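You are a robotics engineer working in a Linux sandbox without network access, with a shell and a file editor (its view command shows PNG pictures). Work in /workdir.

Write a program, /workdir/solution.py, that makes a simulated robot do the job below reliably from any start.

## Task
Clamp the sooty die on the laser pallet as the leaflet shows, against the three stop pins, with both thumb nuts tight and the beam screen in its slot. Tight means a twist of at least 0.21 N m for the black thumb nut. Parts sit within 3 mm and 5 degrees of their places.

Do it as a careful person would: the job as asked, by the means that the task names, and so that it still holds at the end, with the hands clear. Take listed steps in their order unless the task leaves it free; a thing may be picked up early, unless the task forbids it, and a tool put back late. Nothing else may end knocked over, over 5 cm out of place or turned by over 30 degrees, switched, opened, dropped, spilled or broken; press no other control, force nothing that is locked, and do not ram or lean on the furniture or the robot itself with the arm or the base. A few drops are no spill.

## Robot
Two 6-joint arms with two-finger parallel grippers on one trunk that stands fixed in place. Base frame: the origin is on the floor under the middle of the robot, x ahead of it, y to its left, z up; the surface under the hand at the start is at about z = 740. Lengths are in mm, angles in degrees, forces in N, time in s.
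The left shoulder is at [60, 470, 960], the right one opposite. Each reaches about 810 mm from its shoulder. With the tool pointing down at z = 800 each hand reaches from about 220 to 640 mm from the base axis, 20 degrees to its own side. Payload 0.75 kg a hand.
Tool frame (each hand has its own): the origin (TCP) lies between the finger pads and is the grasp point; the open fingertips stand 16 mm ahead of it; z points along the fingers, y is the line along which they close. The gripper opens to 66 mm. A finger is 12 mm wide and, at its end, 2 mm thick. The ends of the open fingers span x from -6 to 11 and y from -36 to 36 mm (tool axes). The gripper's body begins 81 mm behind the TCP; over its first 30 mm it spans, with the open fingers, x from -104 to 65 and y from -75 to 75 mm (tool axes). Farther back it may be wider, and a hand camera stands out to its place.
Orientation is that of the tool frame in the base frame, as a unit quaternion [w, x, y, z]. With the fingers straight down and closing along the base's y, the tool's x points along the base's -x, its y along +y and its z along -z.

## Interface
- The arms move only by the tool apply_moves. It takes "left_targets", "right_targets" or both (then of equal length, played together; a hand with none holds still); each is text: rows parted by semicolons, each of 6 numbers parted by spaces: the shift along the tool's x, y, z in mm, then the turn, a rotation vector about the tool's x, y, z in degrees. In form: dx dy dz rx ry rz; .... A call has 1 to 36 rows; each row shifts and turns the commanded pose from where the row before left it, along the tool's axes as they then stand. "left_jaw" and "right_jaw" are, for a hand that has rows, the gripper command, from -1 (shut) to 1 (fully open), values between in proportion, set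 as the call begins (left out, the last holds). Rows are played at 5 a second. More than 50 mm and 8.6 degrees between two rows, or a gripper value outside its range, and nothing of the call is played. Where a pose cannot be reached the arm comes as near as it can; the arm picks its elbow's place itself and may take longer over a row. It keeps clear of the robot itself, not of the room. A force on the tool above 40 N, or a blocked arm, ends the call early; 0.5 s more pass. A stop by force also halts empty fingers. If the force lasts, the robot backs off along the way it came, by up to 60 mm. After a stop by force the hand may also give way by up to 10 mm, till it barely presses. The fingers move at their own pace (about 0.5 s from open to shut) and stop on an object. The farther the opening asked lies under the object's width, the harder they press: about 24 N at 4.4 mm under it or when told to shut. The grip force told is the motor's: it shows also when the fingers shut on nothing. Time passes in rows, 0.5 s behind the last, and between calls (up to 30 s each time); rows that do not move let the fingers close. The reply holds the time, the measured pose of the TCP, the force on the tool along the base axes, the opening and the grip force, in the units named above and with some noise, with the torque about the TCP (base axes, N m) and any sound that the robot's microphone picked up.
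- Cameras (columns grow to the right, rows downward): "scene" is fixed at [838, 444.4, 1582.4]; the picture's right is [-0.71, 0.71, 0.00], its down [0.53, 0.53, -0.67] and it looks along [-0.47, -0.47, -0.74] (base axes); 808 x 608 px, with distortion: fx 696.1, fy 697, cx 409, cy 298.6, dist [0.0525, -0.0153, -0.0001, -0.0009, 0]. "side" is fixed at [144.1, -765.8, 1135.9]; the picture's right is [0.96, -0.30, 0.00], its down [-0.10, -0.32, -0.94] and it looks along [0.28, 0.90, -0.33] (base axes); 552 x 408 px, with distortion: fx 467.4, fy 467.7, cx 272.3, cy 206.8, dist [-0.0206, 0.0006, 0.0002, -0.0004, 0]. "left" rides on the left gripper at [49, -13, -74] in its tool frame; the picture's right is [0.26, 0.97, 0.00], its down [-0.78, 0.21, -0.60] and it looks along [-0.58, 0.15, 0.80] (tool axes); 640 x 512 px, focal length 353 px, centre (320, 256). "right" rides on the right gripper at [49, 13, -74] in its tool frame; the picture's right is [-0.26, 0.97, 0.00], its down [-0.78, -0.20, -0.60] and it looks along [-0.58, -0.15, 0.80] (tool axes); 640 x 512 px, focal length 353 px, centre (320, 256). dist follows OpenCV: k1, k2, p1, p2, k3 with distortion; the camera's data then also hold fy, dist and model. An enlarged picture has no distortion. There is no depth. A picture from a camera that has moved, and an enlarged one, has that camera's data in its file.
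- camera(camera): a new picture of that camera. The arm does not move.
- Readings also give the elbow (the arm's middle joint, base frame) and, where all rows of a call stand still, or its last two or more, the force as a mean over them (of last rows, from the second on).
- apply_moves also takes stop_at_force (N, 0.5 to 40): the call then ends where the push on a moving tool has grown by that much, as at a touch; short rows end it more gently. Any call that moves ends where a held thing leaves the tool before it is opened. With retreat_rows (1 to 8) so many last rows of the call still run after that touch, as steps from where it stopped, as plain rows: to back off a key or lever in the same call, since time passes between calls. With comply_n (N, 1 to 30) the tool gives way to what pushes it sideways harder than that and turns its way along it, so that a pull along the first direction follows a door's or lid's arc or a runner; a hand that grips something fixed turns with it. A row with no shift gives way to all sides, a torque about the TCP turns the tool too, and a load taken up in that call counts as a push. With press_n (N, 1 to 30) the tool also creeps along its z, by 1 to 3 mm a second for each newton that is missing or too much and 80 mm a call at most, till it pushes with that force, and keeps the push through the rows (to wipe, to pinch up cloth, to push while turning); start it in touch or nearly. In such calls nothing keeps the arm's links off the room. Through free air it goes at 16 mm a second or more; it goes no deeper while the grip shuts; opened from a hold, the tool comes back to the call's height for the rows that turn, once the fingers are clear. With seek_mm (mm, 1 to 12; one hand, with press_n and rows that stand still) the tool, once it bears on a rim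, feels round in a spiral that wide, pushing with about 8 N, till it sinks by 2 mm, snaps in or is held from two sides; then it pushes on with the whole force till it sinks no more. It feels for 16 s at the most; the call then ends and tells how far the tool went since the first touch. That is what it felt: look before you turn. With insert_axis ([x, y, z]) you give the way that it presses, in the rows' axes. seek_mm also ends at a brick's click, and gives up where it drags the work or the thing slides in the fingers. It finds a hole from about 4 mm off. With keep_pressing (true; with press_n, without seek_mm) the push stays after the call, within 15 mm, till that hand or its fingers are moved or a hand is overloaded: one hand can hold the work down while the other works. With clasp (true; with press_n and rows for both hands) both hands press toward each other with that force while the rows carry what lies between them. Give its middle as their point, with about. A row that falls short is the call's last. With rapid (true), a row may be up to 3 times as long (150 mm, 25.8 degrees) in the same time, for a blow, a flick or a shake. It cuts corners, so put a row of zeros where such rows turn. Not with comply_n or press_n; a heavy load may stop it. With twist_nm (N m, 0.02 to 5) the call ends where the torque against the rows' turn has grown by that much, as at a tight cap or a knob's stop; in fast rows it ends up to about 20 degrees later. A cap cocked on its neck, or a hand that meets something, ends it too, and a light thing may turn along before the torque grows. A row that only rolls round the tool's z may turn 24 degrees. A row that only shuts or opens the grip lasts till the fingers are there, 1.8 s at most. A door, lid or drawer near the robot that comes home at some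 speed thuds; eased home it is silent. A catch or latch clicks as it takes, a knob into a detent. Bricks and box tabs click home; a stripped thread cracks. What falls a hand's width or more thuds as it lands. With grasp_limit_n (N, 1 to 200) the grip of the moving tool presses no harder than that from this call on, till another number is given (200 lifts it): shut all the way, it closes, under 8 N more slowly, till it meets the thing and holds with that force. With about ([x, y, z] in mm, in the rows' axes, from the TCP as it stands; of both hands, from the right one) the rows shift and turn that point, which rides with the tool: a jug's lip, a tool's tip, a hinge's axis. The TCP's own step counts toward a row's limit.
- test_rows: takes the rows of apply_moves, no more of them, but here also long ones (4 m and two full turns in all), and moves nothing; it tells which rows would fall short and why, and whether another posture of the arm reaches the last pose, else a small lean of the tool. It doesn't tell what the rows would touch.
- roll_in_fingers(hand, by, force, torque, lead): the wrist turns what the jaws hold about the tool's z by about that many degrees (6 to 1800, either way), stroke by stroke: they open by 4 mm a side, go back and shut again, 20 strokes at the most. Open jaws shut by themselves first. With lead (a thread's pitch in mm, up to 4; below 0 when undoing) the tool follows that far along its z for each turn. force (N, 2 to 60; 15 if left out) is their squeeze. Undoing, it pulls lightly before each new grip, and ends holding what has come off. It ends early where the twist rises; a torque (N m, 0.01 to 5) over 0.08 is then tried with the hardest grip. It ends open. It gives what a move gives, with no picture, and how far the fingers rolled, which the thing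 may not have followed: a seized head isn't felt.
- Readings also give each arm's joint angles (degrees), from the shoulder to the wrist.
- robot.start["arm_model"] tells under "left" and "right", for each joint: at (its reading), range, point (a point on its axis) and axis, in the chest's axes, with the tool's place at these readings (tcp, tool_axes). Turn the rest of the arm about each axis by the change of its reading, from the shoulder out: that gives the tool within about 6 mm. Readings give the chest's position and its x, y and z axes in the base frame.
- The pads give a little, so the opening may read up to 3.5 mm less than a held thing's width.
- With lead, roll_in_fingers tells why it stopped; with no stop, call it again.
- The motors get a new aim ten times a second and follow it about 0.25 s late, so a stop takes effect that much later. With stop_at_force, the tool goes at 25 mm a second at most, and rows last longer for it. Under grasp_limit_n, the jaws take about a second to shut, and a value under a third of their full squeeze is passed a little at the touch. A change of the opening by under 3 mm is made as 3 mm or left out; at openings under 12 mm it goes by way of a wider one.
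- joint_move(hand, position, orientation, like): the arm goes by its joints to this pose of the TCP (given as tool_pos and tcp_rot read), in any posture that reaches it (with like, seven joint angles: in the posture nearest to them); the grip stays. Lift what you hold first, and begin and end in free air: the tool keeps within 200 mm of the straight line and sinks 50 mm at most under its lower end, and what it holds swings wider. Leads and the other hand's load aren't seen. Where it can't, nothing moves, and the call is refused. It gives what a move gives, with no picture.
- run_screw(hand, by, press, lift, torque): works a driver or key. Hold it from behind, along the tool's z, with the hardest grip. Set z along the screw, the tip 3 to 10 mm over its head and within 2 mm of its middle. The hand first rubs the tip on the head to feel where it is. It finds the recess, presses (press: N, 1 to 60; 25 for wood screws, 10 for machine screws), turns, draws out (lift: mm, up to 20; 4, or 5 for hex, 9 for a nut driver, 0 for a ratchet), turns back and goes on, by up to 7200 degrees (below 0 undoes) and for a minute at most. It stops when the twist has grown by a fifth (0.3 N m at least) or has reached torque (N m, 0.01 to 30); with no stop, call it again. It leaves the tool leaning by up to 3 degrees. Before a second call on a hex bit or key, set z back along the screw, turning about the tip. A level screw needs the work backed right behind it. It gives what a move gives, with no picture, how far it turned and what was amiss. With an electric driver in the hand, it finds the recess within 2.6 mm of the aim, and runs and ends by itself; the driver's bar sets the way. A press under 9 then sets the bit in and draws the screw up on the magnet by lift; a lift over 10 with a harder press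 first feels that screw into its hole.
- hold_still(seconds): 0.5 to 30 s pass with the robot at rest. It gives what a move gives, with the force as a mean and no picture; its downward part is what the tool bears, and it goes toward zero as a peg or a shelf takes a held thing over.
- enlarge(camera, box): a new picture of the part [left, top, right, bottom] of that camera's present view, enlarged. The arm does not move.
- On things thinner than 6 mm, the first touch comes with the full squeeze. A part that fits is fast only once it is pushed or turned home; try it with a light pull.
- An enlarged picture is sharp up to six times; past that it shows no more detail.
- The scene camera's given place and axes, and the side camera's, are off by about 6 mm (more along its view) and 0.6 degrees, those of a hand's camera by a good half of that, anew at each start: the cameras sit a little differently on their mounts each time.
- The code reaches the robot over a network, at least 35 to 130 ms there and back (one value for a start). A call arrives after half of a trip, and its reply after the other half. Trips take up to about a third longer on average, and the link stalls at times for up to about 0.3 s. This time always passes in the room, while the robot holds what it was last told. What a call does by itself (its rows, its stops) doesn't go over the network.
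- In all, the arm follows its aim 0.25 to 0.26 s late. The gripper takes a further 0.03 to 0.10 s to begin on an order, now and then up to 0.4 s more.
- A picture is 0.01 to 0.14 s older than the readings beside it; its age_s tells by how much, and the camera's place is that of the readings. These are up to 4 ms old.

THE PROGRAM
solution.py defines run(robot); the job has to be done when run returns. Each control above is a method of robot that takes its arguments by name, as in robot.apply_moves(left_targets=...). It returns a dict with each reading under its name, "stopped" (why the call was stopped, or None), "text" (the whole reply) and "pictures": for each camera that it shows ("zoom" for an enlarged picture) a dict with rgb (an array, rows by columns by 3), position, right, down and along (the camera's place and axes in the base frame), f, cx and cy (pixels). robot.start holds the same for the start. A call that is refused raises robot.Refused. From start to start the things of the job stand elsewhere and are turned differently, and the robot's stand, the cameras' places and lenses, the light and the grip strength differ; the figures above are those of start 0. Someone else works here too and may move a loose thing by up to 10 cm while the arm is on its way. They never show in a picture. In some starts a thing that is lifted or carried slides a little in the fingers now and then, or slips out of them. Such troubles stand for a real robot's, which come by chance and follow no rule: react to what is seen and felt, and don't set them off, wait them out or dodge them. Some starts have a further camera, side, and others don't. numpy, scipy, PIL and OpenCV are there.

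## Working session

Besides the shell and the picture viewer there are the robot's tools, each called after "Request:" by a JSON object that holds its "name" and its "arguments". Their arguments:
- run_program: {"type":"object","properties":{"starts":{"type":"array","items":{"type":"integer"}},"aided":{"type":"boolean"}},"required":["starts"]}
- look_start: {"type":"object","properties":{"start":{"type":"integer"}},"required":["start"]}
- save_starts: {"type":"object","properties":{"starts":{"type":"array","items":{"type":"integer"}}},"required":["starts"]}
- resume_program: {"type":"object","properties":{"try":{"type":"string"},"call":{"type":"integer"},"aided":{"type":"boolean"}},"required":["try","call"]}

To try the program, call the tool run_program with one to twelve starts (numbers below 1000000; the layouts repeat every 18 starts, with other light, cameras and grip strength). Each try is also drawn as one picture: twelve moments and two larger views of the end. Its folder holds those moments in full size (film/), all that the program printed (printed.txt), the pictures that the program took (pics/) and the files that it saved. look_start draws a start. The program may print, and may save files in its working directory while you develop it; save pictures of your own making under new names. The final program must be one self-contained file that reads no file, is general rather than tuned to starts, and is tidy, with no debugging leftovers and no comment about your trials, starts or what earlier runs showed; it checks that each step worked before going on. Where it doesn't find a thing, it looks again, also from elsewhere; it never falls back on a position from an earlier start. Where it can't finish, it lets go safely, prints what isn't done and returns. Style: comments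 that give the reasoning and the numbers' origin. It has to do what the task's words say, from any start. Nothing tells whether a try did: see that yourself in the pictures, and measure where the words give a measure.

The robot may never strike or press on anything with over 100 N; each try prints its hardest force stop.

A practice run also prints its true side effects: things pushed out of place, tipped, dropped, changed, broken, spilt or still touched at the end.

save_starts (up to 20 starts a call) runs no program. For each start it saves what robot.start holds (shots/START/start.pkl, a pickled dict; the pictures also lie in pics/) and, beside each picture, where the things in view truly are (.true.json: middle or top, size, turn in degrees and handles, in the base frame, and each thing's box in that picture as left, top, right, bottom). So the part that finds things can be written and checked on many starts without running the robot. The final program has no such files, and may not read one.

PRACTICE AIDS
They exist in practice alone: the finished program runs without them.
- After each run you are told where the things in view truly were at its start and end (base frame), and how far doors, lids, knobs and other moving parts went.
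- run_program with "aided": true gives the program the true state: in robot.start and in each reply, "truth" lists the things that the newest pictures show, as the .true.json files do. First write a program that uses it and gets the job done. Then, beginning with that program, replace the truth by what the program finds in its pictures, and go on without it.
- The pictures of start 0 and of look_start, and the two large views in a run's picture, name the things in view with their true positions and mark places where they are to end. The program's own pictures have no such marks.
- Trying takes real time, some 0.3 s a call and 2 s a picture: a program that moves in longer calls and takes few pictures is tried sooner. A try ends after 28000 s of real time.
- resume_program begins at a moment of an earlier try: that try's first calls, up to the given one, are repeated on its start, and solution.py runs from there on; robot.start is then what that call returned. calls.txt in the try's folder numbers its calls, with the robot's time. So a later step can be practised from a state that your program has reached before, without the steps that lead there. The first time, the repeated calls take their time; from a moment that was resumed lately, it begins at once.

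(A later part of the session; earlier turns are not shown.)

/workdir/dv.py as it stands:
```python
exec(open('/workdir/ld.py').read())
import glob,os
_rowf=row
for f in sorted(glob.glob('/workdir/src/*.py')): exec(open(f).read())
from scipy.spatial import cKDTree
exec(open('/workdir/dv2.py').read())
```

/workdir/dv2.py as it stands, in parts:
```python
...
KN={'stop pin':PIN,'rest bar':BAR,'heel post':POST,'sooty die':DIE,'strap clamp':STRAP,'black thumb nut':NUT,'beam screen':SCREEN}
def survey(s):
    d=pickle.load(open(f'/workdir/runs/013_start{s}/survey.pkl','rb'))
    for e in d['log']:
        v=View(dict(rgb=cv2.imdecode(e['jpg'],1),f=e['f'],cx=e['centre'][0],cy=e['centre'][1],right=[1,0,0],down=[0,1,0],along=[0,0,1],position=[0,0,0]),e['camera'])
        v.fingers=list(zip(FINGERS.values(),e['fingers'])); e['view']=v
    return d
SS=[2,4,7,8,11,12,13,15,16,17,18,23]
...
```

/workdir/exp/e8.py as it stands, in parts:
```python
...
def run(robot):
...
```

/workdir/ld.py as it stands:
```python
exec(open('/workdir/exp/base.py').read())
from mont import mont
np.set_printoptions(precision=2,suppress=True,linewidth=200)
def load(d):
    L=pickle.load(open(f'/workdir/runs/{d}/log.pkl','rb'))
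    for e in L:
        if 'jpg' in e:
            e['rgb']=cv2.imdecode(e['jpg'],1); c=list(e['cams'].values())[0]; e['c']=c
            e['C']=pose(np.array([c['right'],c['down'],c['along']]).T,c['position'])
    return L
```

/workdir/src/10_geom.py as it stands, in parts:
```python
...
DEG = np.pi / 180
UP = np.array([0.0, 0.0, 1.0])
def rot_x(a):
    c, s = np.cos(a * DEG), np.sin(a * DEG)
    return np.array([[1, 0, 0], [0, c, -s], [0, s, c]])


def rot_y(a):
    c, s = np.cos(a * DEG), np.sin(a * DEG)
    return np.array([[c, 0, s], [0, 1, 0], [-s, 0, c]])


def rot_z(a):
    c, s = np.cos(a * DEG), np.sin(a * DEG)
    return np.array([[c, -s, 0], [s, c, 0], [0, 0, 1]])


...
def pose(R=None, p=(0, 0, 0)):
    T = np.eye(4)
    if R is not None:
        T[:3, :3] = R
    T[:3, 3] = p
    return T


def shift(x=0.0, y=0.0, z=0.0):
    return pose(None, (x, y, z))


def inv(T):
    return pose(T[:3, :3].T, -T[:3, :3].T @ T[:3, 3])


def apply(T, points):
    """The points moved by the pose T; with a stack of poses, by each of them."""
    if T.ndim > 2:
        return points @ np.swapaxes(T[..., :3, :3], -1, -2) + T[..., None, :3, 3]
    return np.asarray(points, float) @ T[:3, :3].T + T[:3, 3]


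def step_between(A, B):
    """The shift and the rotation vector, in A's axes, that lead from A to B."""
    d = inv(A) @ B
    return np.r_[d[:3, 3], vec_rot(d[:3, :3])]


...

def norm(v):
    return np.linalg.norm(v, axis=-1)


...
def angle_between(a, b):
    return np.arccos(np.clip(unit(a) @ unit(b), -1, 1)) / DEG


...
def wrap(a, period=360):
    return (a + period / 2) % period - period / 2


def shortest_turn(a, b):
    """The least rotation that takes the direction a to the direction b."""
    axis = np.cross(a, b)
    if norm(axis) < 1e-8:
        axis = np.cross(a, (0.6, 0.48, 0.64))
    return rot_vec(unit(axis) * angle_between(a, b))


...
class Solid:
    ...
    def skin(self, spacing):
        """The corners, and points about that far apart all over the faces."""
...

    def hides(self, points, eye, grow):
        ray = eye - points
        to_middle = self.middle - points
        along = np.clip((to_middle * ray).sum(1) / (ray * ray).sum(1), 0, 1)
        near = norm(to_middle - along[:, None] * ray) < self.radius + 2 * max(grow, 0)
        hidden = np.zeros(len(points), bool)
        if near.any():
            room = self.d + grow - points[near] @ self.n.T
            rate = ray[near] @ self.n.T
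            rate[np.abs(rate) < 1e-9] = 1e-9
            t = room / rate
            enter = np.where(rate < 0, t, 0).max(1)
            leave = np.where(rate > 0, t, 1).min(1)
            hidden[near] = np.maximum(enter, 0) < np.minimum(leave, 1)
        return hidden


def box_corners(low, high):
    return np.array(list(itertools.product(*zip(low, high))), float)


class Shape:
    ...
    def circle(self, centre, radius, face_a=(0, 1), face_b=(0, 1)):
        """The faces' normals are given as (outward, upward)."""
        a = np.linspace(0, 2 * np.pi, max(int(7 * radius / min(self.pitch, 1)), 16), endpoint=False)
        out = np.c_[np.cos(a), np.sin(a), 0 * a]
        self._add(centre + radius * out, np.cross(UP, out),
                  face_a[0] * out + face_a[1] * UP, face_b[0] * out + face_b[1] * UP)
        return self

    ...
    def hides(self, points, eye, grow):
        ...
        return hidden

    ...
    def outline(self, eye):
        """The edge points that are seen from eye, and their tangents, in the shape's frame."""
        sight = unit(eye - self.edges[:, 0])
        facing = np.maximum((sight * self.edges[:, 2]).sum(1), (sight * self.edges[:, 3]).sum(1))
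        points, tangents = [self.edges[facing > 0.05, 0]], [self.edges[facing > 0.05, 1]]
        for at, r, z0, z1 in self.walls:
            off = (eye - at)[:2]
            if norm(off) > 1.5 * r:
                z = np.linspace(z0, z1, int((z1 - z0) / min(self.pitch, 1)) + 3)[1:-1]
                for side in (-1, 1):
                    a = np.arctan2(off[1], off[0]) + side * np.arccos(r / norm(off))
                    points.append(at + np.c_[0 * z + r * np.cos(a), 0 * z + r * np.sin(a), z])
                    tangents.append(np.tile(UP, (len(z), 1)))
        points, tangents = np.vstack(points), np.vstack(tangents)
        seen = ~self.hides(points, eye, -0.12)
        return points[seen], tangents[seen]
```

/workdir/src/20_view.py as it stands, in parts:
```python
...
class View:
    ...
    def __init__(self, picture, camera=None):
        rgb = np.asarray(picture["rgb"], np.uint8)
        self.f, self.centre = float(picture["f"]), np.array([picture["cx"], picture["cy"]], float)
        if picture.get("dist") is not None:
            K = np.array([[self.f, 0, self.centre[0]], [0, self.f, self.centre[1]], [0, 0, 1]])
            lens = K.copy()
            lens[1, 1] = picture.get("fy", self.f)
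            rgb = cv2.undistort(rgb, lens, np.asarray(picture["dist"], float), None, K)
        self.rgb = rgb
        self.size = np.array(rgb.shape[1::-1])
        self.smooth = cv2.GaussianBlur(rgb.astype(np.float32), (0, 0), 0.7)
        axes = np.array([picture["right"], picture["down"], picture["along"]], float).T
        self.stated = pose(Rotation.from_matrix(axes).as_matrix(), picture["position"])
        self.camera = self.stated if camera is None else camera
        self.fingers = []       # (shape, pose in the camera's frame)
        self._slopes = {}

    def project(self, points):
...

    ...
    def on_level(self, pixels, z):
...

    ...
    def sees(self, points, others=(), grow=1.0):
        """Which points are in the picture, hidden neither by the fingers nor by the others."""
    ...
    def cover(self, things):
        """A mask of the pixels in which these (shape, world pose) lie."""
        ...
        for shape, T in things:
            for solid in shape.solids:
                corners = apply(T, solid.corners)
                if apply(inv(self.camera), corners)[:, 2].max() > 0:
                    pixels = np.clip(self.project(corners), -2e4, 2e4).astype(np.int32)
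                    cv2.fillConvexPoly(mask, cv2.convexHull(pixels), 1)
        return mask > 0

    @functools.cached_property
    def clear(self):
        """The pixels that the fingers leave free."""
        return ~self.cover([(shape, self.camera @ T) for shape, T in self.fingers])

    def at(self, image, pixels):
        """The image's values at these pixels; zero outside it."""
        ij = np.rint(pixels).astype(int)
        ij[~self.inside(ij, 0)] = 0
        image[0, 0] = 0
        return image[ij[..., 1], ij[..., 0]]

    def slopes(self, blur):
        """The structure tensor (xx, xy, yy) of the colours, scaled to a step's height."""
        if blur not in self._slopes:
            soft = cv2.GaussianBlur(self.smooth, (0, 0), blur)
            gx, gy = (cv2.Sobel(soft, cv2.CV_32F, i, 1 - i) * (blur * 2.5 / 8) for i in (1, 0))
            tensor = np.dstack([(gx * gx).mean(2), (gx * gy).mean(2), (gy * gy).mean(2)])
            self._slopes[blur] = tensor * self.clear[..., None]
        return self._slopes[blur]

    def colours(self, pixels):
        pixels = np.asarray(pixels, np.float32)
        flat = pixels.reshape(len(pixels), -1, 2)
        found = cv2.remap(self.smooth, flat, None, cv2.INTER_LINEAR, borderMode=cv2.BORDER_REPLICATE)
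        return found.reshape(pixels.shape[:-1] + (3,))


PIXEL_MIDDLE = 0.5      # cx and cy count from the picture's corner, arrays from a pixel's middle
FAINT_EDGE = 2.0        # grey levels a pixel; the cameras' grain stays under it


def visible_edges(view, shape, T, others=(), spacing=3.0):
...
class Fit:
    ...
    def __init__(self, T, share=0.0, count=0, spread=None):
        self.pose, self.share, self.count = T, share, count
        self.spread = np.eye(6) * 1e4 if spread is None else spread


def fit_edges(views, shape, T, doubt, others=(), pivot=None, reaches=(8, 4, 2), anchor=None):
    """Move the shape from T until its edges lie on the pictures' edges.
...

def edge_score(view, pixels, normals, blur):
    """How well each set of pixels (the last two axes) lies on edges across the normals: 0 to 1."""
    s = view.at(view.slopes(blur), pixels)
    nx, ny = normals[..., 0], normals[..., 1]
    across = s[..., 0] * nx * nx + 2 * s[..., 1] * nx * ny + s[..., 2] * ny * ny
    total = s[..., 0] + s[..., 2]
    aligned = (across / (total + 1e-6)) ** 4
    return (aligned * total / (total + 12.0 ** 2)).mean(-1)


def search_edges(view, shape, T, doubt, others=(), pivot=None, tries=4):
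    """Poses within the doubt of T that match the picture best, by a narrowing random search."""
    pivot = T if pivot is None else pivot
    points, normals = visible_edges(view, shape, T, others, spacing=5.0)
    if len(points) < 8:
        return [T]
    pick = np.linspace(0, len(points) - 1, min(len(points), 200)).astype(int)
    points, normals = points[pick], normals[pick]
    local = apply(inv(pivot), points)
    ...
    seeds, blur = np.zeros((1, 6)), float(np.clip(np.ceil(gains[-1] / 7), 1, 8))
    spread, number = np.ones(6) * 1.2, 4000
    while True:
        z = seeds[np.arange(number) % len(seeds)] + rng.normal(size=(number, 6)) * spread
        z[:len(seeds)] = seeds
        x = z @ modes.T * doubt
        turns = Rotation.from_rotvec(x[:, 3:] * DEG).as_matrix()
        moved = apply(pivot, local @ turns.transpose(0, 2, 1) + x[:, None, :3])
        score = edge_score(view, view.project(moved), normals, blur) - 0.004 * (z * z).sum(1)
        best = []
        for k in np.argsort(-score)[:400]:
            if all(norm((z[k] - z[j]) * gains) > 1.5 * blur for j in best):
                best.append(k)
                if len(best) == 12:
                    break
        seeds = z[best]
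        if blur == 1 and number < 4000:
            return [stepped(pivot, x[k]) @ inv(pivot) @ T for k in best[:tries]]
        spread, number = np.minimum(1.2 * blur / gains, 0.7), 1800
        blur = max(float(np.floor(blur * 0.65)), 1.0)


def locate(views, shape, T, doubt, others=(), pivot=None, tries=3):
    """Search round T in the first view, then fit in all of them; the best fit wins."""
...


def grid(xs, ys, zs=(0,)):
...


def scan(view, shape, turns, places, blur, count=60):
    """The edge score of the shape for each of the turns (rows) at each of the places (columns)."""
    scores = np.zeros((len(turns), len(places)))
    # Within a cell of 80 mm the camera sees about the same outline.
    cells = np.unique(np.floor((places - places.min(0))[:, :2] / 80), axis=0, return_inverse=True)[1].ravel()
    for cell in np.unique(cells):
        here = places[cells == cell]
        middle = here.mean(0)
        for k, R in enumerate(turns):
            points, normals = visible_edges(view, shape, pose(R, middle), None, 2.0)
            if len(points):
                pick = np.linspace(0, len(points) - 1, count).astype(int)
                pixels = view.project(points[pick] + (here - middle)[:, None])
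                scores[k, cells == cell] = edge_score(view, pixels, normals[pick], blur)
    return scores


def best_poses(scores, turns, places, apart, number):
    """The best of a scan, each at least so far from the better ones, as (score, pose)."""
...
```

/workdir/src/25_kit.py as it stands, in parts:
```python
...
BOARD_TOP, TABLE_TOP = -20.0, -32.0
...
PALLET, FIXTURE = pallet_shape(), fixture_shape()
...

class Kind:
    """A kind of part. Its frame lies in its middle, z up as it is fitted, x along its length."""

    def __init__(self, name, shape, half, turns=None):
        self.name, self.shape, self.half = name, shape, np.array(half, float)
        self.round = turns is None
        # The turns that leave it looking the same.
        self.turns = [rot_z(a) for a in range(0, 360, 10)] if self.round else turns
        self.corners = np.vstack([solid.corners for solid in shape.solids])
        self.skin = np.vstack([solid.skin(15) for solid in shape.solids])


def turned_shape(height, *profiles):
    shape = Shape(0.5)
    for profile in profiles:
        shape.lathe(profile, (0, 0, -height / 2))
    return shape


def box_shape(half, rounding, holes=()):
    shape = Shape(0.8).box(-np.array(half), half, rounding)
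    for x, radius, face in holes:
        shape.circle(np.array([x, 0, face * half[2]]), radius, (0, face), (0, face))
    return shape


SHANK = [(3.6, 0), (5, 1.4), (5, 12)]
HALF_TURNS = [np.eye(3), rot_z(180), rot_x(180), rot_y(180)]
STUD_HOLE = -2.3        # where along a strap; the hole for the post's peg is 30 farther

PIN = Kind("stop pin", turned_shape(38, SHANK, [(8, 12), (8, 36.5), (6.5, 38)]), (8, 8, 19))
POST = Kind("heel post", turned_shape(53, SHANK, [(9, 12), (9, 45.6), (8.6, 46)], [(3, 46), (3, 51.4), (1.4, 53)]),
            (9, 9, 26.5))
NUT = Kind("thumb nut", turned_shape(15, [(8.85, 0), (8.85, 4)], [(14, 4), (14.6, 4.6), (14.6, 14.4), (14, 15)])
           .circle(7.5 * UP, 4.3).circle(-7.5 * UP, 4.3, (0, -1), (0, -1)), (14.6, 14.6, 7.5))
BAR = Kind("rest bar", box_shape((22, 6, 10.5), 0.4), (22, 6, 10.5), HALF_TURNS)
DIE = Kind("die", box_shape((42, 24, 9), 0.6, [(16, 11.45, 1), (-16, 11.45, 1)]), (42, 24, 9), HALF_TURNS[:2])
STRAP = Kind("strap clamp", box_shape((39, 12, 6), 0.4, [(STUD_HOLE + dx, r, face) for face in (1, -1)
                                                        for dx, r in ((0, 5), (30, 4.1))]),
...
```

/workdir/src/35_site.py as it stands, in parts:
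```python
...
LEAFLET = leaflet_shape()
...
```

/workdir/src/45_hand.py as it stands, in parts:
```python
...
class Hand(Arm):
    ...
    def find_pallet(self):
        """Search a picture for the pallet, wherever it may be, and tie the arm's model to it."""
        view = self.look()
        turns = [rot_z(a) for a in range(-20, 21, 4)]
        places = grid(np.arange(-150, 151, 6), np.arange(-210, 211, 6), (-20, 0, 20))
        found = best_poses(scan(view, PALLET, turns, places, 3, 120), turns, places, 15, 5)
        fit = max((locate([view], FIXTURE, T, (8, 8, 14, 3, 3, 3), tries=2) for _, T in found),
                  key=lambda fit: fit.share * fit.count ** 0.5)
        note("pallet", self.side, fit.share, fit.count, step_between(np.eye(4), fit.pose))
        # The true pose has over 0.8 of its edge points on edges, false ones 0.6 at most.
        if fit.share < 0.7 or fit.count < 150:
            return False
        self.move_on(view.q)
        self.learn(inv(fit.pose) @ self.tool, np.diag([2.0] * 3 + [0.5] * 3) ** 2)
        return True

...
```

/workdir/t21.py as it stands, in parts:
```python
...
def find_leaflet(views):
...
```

View /workdir/pics/m.png

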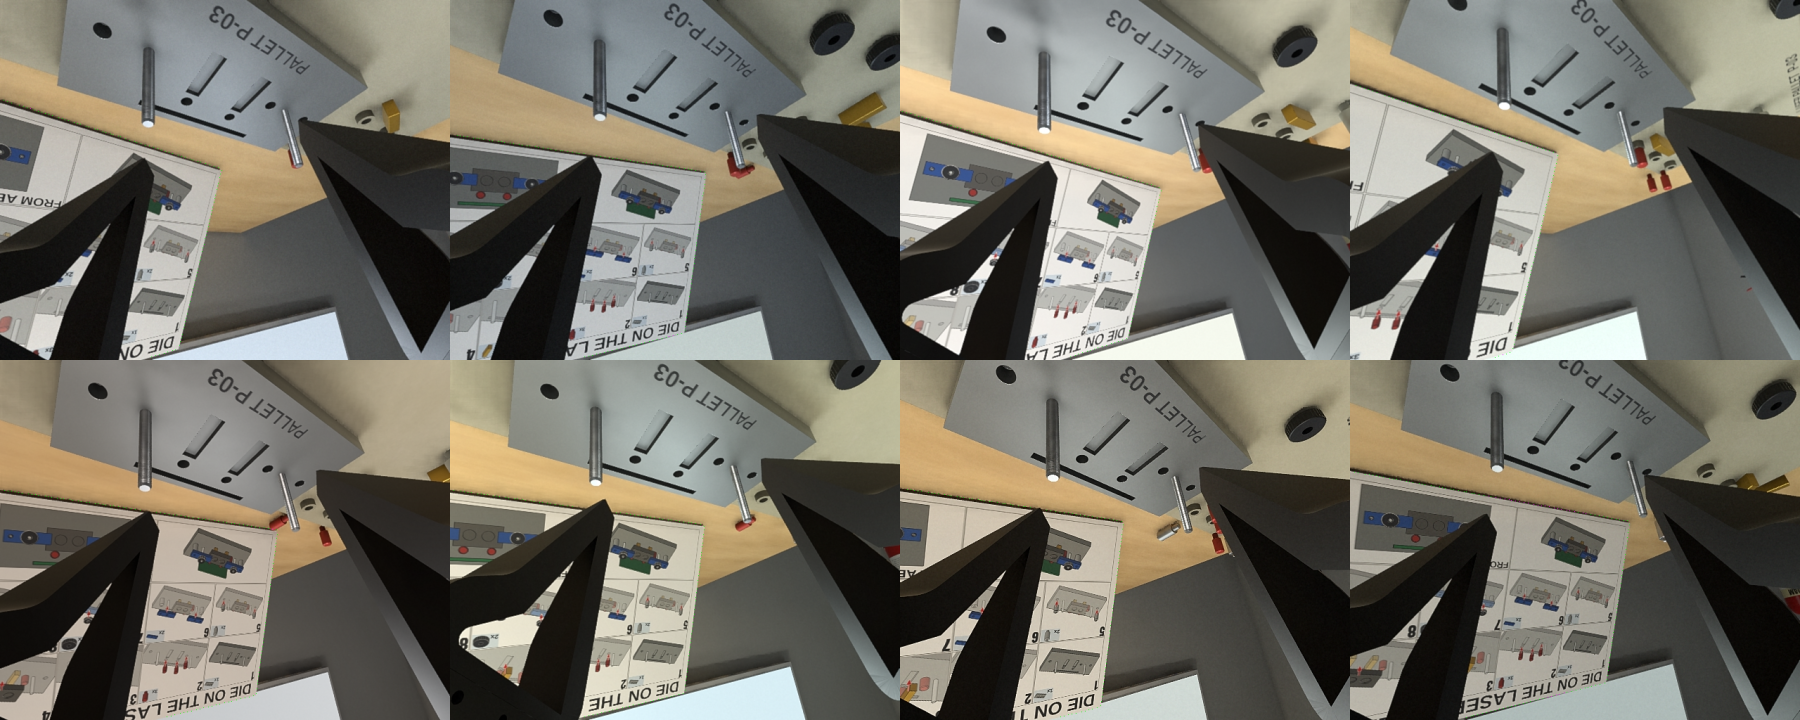

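```bash
cd /workdir; cat > t22.py <<'E'
exec(open('/workdir/dv.py').read())
import collections
st=collections.defaultdict(list)
for s in SS:
    d=survey(s)
    for e in d['log']:
        v=e['view']; hsv=cv2.cvtColor(v.smooth/255,cv2.COLOR_RGB2HSV)
        if e['tag']=='wide':
            for n,p in (('board',grid(range(-150,-70,10),range(-50,300,10),[-20])),('table',grid(range(-200,100,10),range(330,420,10),[-32])),('pallet',grid(range(-55,55,10),range(-110,110,10),[0]))):
                p=p[v.sees(p)]
                if len(p)>30: st[n].append((s,np.median(v.at(hsv,v.project(p)),0)[None]))
        if e['tag']=='zoom':
            k=KN[e['name']]; r=min(k.half.min(),6)*.7; p=e['c']+np.random.uniform(-r,r,(60,3)); p=p[v.sees(p)]
            if len(p)>50: st[e['name']].append((s,v.at(hsv,v.project(p))))
for n,l in st.items():
    a=np.vstack([x for s,x in l]); 
    if n=='stop pin': a[:,0]=wrap(a[:,0])
    print(n,len(l)); print(np.percentile(a,[1,10,50,90,99],axis=0).T)
print(e['view'].size,[e['view'].size for e in d['log'] if e['tag']=='zoom'][:3])
E
python t22.py
```

```text
board 44
[[42.28 44.73 51.25 60.96 69.14]
 [ 0.1   0.12  0.18  0.22  0.23]
 [ 0.53  0.58  0.63  0.68  0.74]]
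pallet 43
[[ 40.38  44.51  96.07 199.86 205.08]
 [  0.02   0.03   0.05   0.08   0.1 ]
 [  0.4    0.44   0.51   0.6    0.67]]
black thumb nut 26
[[  4.59  28.03 140.11 267.45 356.36]
 [  0.     0.01   0.05   0.37   0.55]
 [  0.02   0.04   0.23   0.3    0.34]]
table 53
[[34.5  35.27 37.72 40.59 40.98]
 [ 0.32  0.34  0.4   0.43  0.51]
 [ 0.5   0.58  0.66  0.76  0.82]]
rest bar 33
[[33.21 35.48 42.11 45.82 53.92]
 [ 0.45  0.61  0.67  0.82  0.87]
 [ 0.29  0.38  0.64  0.9   0.98]]
stop pin 61
[[ 3.17  4.93  9.46 11.31 13.77]
 [ 0.6   0.66  0.74  0.8   0.89]
 [ 0.22  0.26  0.32  0.48  0.73]]
heel post 36
[[ 29.49  35.57  45.15 166.28 204.27]
 [  0.01   0.03   0.23   0.43   0.48]
 [  0.25   0.33   0.41   0.64   0.86]]
strap clamp 17
[[ 35.37  94.88 220.   222.54 230.43]
 [  0.05   0.24   0.61   0.65   0.75]
 [  0.06   0.08   0.52   0.67   0.7 ]]
sooty die 15
[[ 27.84  33.99  50.47  86.23 202.97]
 [  0.02   0.03   0.07   0.14   0.2 ]
 [  0.05   0.12   0.3    0.34   0.36]]
beam screen 12
[[118.89 120.84 125.57 132.83 136.31]
 [  0.47   0.49   0.51   0.57   0.61]
 [  0.17   0.18   0.21   0.24   0.27]]
[640 512] [array([640, 512]), array([640, 512]), array([640, 512])]
```

```bash
cd /workdir; python - <<'E'
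s=open('src/20_view.py').read()
a=s.index('    def at(self'); b=s.index('    def colours')
s=s[:a]+'''    @functools.cached_property
    def hsv(self):
        return cv2.cvtColor(self.smooth / 255, cv2.COLOR_RGB2HSV)

    def edges(self, blur):
        """For each of WAYS directions, how clearly each pixel lies on an edge across it: 0 to 1."""
        if blur not in self._edges:
            soft = cv2.GaussianBlur(self.smooth, (0, 0), blur)
            gx, gy = (cv2.Sobel(soft, cv2.CV_32F, i, 1 - i, scale=blur * 2.5 / 8) for i in (1, 0))
            xx, xy, yy = (cv2.transform(g, np.full((1, 3), 1 / 3)) for g in (gx * gx, gx * gy, gy * gy))
            total = xx + yy + 1e-6
            strength = 255 * total / (total + 12.0 ** 2) * self.clear      # a step of 12 grey levels counts half
            strength[[0, -1]] = strength[:, [0, -1]] = 0
            cos, sin = (xx - yy) / (2 * total), xy / total
            self._edges[blur] = np.array([
                (np.square(np.square(cv2.addWeighted(cos, np.cos(2 * a), sin, np.sin(2 * a), 0.5))) * strength)
                .astype(np.uint8) for a in np.arange(WAYS) * np.pi / WAYS])
        return self._edges[blur]

    def index(self, points, shifts=None):
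        """Where in the flattened picture the points fall, or the points moved by each of the shifts."""
        p = apply(inv(self.camera), points).astype(np.float32)
        x, y, z = p[..., 0], p[..., 1], p[..., 2]
        if shifts is not None:
            s = (shifts @ self.camera[:3, :3]).astype(np.float32)
            x, y, z = x + s[:, :1], y + s[:, 1:2], z + s[:, 2:]
        scale = np.float32(self.f) / np.maximum(z, 1)
        column, row = (np.clip(v * scale + np.float32(c), 0, n - 1).astype(np.int32)
                       for v, c, n in zip((x, y), self.centre, self.size))
        return row * np.int32(self.size[0]) + column

'''+s[b:]
s=s.replace("self._slopes = {}","self._edges = {}")
s=s.replace("FAINT_EDGE = 2.0 ","WAYS = 16\nFAINT_EDGE = 2.0 ")
a=s.index('def edge_score'); b=s.index('def search_edges')
s=s[:a]+'''def edge_score(view, index, normals, blur):
    """How well each row of pixels lies on edges across the normals: 0 to 1."""
    way = np.rint(np.arctan2(normals[:, 1], normals[:, 0]) / np.pi * WAYS).astype(np.int32) % WAYS
    return view.edges(blur).take(index + way * np.int32(view.size.prod())).sum(-1) / (255 * len(normals))


'''+s[b:]
s=s.replace("score = edge_score(view, view.project(moved), normals, blur)","score = edge_score(view, view.index(moved), normals, blur)")
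s=s.replace('''                pixels = view.project(points[pick] + (here - middle)[:, None])
                scores[k, cells == cell] = edge_score(view, pixels, normals[pick], blur)''','''                scores[k, cells == cell] = edge_score(view, view.index(points[pick], here - middle), normals[pick], blur)''')
s=s.replace('''        for k in np.argsort(-score)[:400]:
            if all(norm((z[k] - z[j]) * gains) > 1.5 * blur for j in best):
                best.append(k)
                if len(best) == 12:
                    break
''','''        rest = np.argsort(-score)[:400]
        while len(rest) and len(best) < 12:
            best.append(rest[0])
            rest = rest[norm((z[rest] - z[rest[0]]) * gains) > 1.5 * blur]
''')
s=s.replace('''        self.spread = np.eye(6) * 1e4 if spread is None else spread
''','''        self.spread = np.eye(6) * 1e4 if spread is None else spread
        self.merit = share * count ** 0.5
''')
s=s.replace("key=lambda fit: fit.share * fit.count ** 0.5","key=lambda fit: fit.merit")
open('src/20_view.py','w').write(s)
s=open('src/45_hand.py').read()
s=s.replace("key=lambda fit: fit.share * fit.count ** 0.5","key=lambda fit: fit.merit")
open('src/45_hand.py','w').write(s)
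s=open('src/10_geom.py').read()
s=s.replace('''def norm(v):
    return np.linalg.norm(v, axis=-1)''','''def norm(v):
    return np.sqrt(np.square(v).sum(-1))''')
open('src/10_geom.py','w').write(s)
E
cat > t23.py <<'E'
exec(open('/workdir/dv.py').read())
import cProfile,pstats
exec(open('t21.py').read().split('ims=[]')[0].split('import time')[1])
d=survey(12); views=[e['view'] for e in d['log'] if e['tag']=='cal']; views=[views[k] for k in (0,3,4,7)]
def go():
    c,fits=find_leaflet(views); print([x[0] for x in c],fits[0].pose[:3,3])
    for v in views:
        f=locate([v],FIXTURE,shift(3,2,1),(5,5,5,1,1,1),[(PIN.shape,shift(30*k,200,0)) for k in range(8)]); print(f.share,f.pose[:3,3])
cProfile.run('go()','/tmp/p'); pstats.Stats('/tmp/p').sort_stats('tottime').print_stats(12)
E
python t23.py | cut -c1-150
```

```text
[np.float64(0.42227450980392156), np.float64(0.380078431372549), np.float64(0.3788627450980392), np.float64(0.3353529411764706), np.float64(0.33511764
0.9348469891411648 [-0.01  0.    0.02]
0.9640914036996736 [ 0.01  0.   -0.01]
0.9267241379310345 [ 0.01  0.01 -0.01]
0.95 [-0.04 -0.01  0.03]
Sun Dec 27 12:59:42 2026    /tmp/p

         434470 function calls (434453 primitive calls) in 5.486 seconds

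   Ordered by: internal time
   List reduced from 256 to 12 due to restriction <12>

   ncalls  tottime  percall  cumtime  percall filename:lineno(function)
    36399    0.996    0.000    0.996    0.000 {method 'reduce' of 'numpy.ufunc' objects}
     4692    0.766    0.000    1.566    0.000 <string>:131(hides)
     7500    0.507    0.000    0.513    0.000 <string>:48(apply)
        4    0.265    0.066    1.149    0.287 <string>:213(search_edges)
     1100    0.234    0.000    1.609    0.001 <string>:223(outline)
      960    0.201    0.000    0.472    0.000 <string>:75(edges)
      960    0.165    0.000    0.573    0.001 <string>:90(index)
     1100    0.149    0.000    2.817    0.003 <string>:114(visible_edges)
      144    0.139    0.001    0.409    0.003 <string>:142(edge_peaks)
       22    0.117    0.005    2.372    0.108 <string>:165(fit_edges)
     2516    0.103    0.000    0.231    0.000 <string>:25(project)
```

```bash
cd /workdir; python - <<'E'
s=open('src/10_geom.py').read()
a=s.index('    def hides(self, points, eye, grow):\n        ray = eye'); b=s.index('def box_corners')
s=s[:a]+'''    def hides(self, points, eye, grow):
        """Which points lie in or behind the body, grown by so many mm, as seen from eye."""
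        ray, to_middle = points - eye, self.middle - eye
        reach = self.radius + 2 * max(grow, 0)
        hidden = ray @ to_middle > norm(ray) * np.sqrt(max(to_middle @ to_middle - reach ** 2, 0))
        hidden |= to_middle @ to_middle < reach ** 2
        if hidden.any():
            rate = self.n @ ray[hidden].T
            rate[rate == 0] = 1e-9
            t = (self.d + grow - self.n @ eye)[:, None] / rate
            hidden[hidden] = np.where(rate < 0, t, 0).max(0, initial=0) < np.where(rate > 0, t, 1).min(0, initial=1)
        return hidden


'''+s[b:]
s=s.replace("return np.sqrt(np.square(v).sum(-1))",'return np.sqrt(np.einsum("...i,...i", v, v, dtype=float))')
s=s.replace('''        facing = np.maximum((sight * self.edges[:, 2]).sum(1), (sight * self.edges[:, 3]).sum(1))''','''        facing = np.maximum(*np.einsum("ni,nfi->fn", sight, self.edges[:, 2:]))''')
open('src/10_geom.py','w').write(s)

s=open('src/25_kit.py').read()
a=s.index('class Kind'); b=s.index('def turned_shape')
s=s[:a]+'''class Kind:
    """A kind of part. Its frame lies in its middle, z up as it is fitted, x along its length.

    colour is its ranges of hue (degrees), saturation and value; rests are the ways it can stand
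    or lie, the usual one first; turns are those that leave it the same, if it isn't round.
    """

    def __init__(self, name, shape, colour, rests, turns=None):
        self.name, self.shape, self.colour, self.rests = name, shape, colour, rests
        self.round = turns is None
        self.turns = np.array([pose(R) for R in turns or [rot_z(a) for a in range(0, 360, 10)]])
        self.corners = np.vstack([solid.corners for solid in shape.solids])
        self.half = self.corners.max(0)
        self.skin = np.vstack([solid.skin(15) for solid in shape.solids])

    def foot(self, R):
        """How far its middle is over its lowest point, turned by R."""
        return -(self.corners @ R[2]).min()

    def nearest_alike(self, T, to):
        """The pose that looks the same as T and is turned least from the pose to."""
        if self.round:
            return pose(shortest_turn(to[:3, 2], T[:3, 2]) @ to[:3, :3], T[:3, 3])
        return max(T @ self.turns, key=lambda A: np.trace(A[:3, :3].T @ to[:3, :3]))

    def difference(self, A, B):
        """How far apart two poses of it are, in mm and in degrees."""
        step = step_between(A, self.nearest_alike(B, A))
        return norm(step[:3]), norm(step[3:])

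    def headings(self, rest, step):
        """The rest turned about the vertical in steps of about so many degrees, none twice."""
        alike = lambda yaw: self.difference(pose(rest), pose(rot_z(yaw) @ rest))[1] < 1
        period = 0 if alike(90) else 180 if alike(180) else 360
        return [rot_z(a) @ rest for a in np.linspace(0, period, int(period / step) + 1, endpoint=False)]


'''+s[b:]
a=s.index('PIN = Kind')
s=s[:a]+'''AS_FITTED, ON_SIDE, ON_END, UPSIDE_DOWN = np.eye(3), rot_x(90), rot_y(90), rot_x(180)
LEANING = rot_y(24)     # a bar with one end on the board and the other on the table

PIN = Kind("stop pin", turned_shape(38, SHANK, [(8, 12), (8, 36.5), (6.5, 38)]),
           ((-22, 22), (0.42, 1), (0.08, 1)), (AS_FITTED, ON_SIDE, UPSIDE_DOWN))
POST = Kind("heel post", turned_shape(53, SHANK, [(9, 12), (9, 45.6), (8.6, 46)], [(3, 46), (3, 51.4), (1.4, 53)]),
            ((-180, 180), (0, 0.6), (0, 1)), (AS_FITTED, ON_SIDE))      # a mirror: any pale colour
NUT = Kind("thumb nut", turned_shape(15, [(8.85, 0), (8.85, 4)], [(14, 4), (14.6, 4.6), (14.6, 14.4), (14, 15)])
           .circle(7.5 * UP, 4.3).circle(-7.5 * UP, 4.3, (0, -1), (0, -1)),
           ((-180, 180), (0, 0.6), (0, 0.38)), (AS_FITTED, ON_SIDE, UPSIDE_DOWN))
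BAR = Kind("rest bar", box_shape((22, 6, 10.5), 0.4),
           ((26, 62), (0.55, 1), (0.12, 1)), (AS_FITTED, ON_SIDE, LEANING, ON_END), HALF_TURNS)
DIE = Kind("die", box_shape((42, 24, 9), 0.6, [(16, 11.45, 1), (-16, 11.45, 1)]),
           ((-180, 180), (0, 0.3), (0, 0.46)), (AS_FITTED, UPSIDE_DOWN, ON_SIDE, ON_END), HALF_TURNS[:2])
STRAP = Kind("strap clamp", box_shape((39, 12, 6), 0.4, [(STUD_HOLE + dx, r, face) for face in (1, -1)
                                                        for dx, r in ((0, 5), (30, 4.1))]),
             ((-165, -115), (0.3, 1), (0.05, 1)), (AS_FITTED, ON_SIDE), HALF_TURNS[::2])
SCREEN = Kind("beam screen", box_shape((60, 3, 35), 1.1),
              ((95, 165), (0.3, 1), (0.05, 1)), (AS_FITTED, ON_SIDE), HALF_TURNS)
'''
open('src/25_kit.py','w').write(s)
E
cat > src/50_find.py <<'E'
# ---------------------------------------------------------------------------
# Finding things: colours and edges in a wide picture suggest where a part may
# be, and an enlarged picture of that place decides.
# ---------------------------------------------------------------------------

def find_leaflet(views):
    """The leaflet's pose, from its outline in all these pictures, or None."""
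    turns = [rot_z(a) for a in range(-24, 25, 3)]
    places = grid(np.arange(85, 230, 5), np.arange(-240, 241, 6), [TABLE_TOP])
    scores = sum(scan(view, LEAFLET, turns, places, 3, 50) for view in views)
    fit = max((fit_edges(views, LEAFLET, T, (6, 6, 1, 0.3, 1, 3), [(FIXTURE, np.eye(4))], reaches=(10, 6, 3, 2))
               for _, T in best_poses(scores, turns, places, 12, 5)), key=lambda fit: fit.count)
    return fit.pose if fit.share > 0.7 and fit.count > 250 else None


def coloured(view, kind):
    """The pixels that have this kind's colour."""
    values = wrap(view.hsv[..., 0]), view.hsv[..., 1], view.hsv[..., 2]
    return np.all([(low <= v) & (v <= high) for v, (low, high) in zip(values, kind.colour)], 0)


def ground(points):
    """The level of pallet, board or table under each point."""
    x, y = points[..., 0], np.abs(points[..., 1])
    return np.select([(np.abs(x) < 62.5) & (y < 120), (-159 < x) & (x < 74.5) & (y < 319.5)], [0, BOARD_TOP], TABLE_TOP)


def suggest(view, kind, free, number):
    """The likeliest poses of such a part in the free pixels, as (score, pose)."""
    mask = coloured(view, kind) & free
    step, blur = (3, 2) if kind.half.max() < 30 else (4, 3)
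    pixels = grid(np.arange(0, view.size[0], step), np.arange(0, view.size[1], step))[:, :2].astype(int)
    # A part's middle lies well inside its colour, and there are edges round about.
    inside = cv2.blur(mask.astype(np.float32), (9, 9)) > 0.6
    edged = cv2.blur(view.edges(blur).max(0), (int(3.5 * kind.half.max()),) * 2) > 35
    pixels = pixels[(inside & edged)[pixels[:, 1], pixels[:, 0]]]
    below = view.on_level(pixels, BOARD_TOP)
    pixels = pixels[(np.abs(below[:, :2] - (-20, 40)) < (240, 470)).all(1) & (norm(below - view.camera[:3, 3]) < 520)]
    found = []
    for rest in kind.rests if len(pixels) else ():
        height = kind.foot(rest)
        places = view.on_level(pixels, BOARD_TOP + height)
        places = view.on_level(pixels, (TABLE_TOP if rest is LEANING else ground(places)[:, None]) + height)
        turns = kind.headings(rest, step / kind.half.max() / DEG)
        found += best_poses(scan(view, kind.shape, turns, places, blur), turns, places, 12, number + 2)
    rated = []
    for score, T in found:
        body = view.cover([(kind.shape, T)]) & view.clear
        rated.append((score * min(1.2 * mask[body].sum() / max(body.sum(), 1), 1), T))
    return sorted(rated, key=lambda item: -item[0])
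E
cat > t24.py <<'E'
exec(open('/workdir/dv.py').read())
import time,sys
exec(open('t21.py').read().split('ims=[]')[0].split('import time')[1])
def tpose(t,P): return np.array(t['centre'])-P
for s in map(int,sys.argv[1:]):
    d=survey(s); P=d['P']; lf=[t for t in d['truth'] if 'leaflet' in t['name']][0]; LF=pose(rot_z(lf['yaw']+90),np.r_[tpose(lf,P)[:2],TABLE_TOP])@shift(-96.5)
    for e in d['log']:
        if e['tag']!='wide' or e['at'] not in ((-60,200),(-10,-250),(-130,60),(60,330)): continue
        v=e['view']; free=v.clear&~v.cover([(LEAFLET,LF)]); print(s,e['at'])
        for n,k in KN.items():
            t=time.time(); c=suggest(v,k,free,3); tr=[tpose(x,P) for x in d['truth'] if x['name']==n]
            vis=sum(v.sees(x)[0] for x in tr); out=[];seen=[]
            for sc,T in c:
                if any(norm(T[:3,3]-x)<20 for x in seen): continue
                seen.append(T[:3,3]); dd=min(norm(T[:3,3]-x) for x in tr); out.append('%.2f%s'%(sc,'*%.0f/%.0f'%(dd,angle_between(T[:3,2],UP)) if dd<18 else ''))
            if vis or (c and c[0][0]>.25): print('   %-16s %.1fs vis %d'%(n,time.time()-t,vis),' '.join(out[:6]))
E
python t24.py 12 11 
```

```text
12 (-130, 60)
   stop pin         0.2s vis 1 0.46*1/0 0.33*3/90 0.09
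   rest bar         0.2s vis 1 0.37*2/0 0.14 0.04
   heel post        6.1s vis 0 0.54 0.46 0.45 0.45 0.44 0.39
   sooty die        5.1s vis 1 0.26 0.23 0.14 0.14 0.13 0.13
   strap clamp      0.3s vis 0 0.31*14/0 0.25*12/90 0.06
   black thumb nut  1.6s vis 2 0.77*1/0 0.63*1/0 0.58 0.37 0.17 0.14
   beam screen      0.2s vis 1 0.22 0.17 0.14 0.06
12 (-60, 200)
   stop pin         0.4s vis 2 0.63*2/0 0.50*13/90 0.40 0.37*16/180 0.29
   rest bar         0.7s vis 2 0.43*2/0 0.36*8/0 0.16 0.12 0.12
   heel post        5.4s vis 1 0.65*1/0 0.46 0.43 0.42 0.40 0.38
   black thumb nut  1.0s vis 1 0.79*1/0 0.20 0.18 0.15 0.13 0.13
12 (60, 330)
   stop pin         0.3s vis 1 0.69*1/0 0.16
   heel post        2.3s vis 1 0.69*1/0 0.42 0.41 0.41 0.40 0.34
   sooty die        1.5s vis 0 0.36 0.27 0.26 0.13 0.04 0.03
   black thumb nut  0.6s vis 0 0.29 0.23 0.13 0.13 0.12 0.09
12 (-10, -250)
   heel post        4.2s vis 0 0.46 0.45 0.43 0.42 0.36 0.34
   sooty die        2.0s vis 1 0.68*1/180 0.37 0.35 0.32 0.32 0.29
   strap clamp      0.8s vis 0 0.34 0.15
   black thumb nut  1.3s vis 0 0.51 0.49 0.48 0.32 0.28 0.24
   beam screen      1.0s vis 1 0.83*4/0 0.62 0.40 0.39 0.20
11 (-130, 60)
   stop pin         0.2s vis 1 0.52*9/90 0.22 0.14
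   heel post        6.6s vis 0 0.57 0.44 0.44 0.40 0.39 0.38
   sooty die        5.6s vis 1 0.48 0.48 0.45 0.43 0.42 0.41
   strap clamp      0.5s vis 1 0.40*10/0 0.32 0.20
   black thumb nut  1.8s vis 1 0.53 0.33 0.29 0.27 0.21 0.20
   beam screen      0.2s vis 1 0.23 0.19 0.12 0.12 0.03
11 (-60, 200)
   stop pin         0.3s vis 2 0.62*1/0 0.47*2/90 0.34 0.25
   rest bar         0.2s vis 1 0.41*5/24
   heel post        3.9s vis 2 0.64*1/0 0.56*1/0 0.43 0.42 0.41 0.40
   sooty die        2.7s vis 0 0.40 0.31 0.31 0.30 0.29 0.25
   black thumb nut  0.9s vis 0 0.35 0.33 0.16 0.16 0.15 0.15
11 (60, 330)
   stop pin         0.3s vis 2 0.64*0/0 0.64*1/0 0.29 0.24 0.22
   heel post        1.8s vis 0 0.39 0.38 0.37 0.33 0.28 0.22
   sooty die        2.2s vis 0 0.28 0.26 0.26 0.13 0.08 0.06
11 (-10, -250)
   heel post        4.7s vis 0 0.44 0.42 0.42 0.37 0.34 0.33
   sooty die        2.6s vis 1 0.57*1/0 0.29 0.29 0.27 0.18 0.04
   strap clamp      0.6s vis 0 0.35 0.30 0.24
   black thumb nut  1.1s vis 0 0.52 0.52 0.49 0.48 0.31 0.27
   beam screen      0.7s vis 1 0.86*4/0 0.64 0.41 0.21
```

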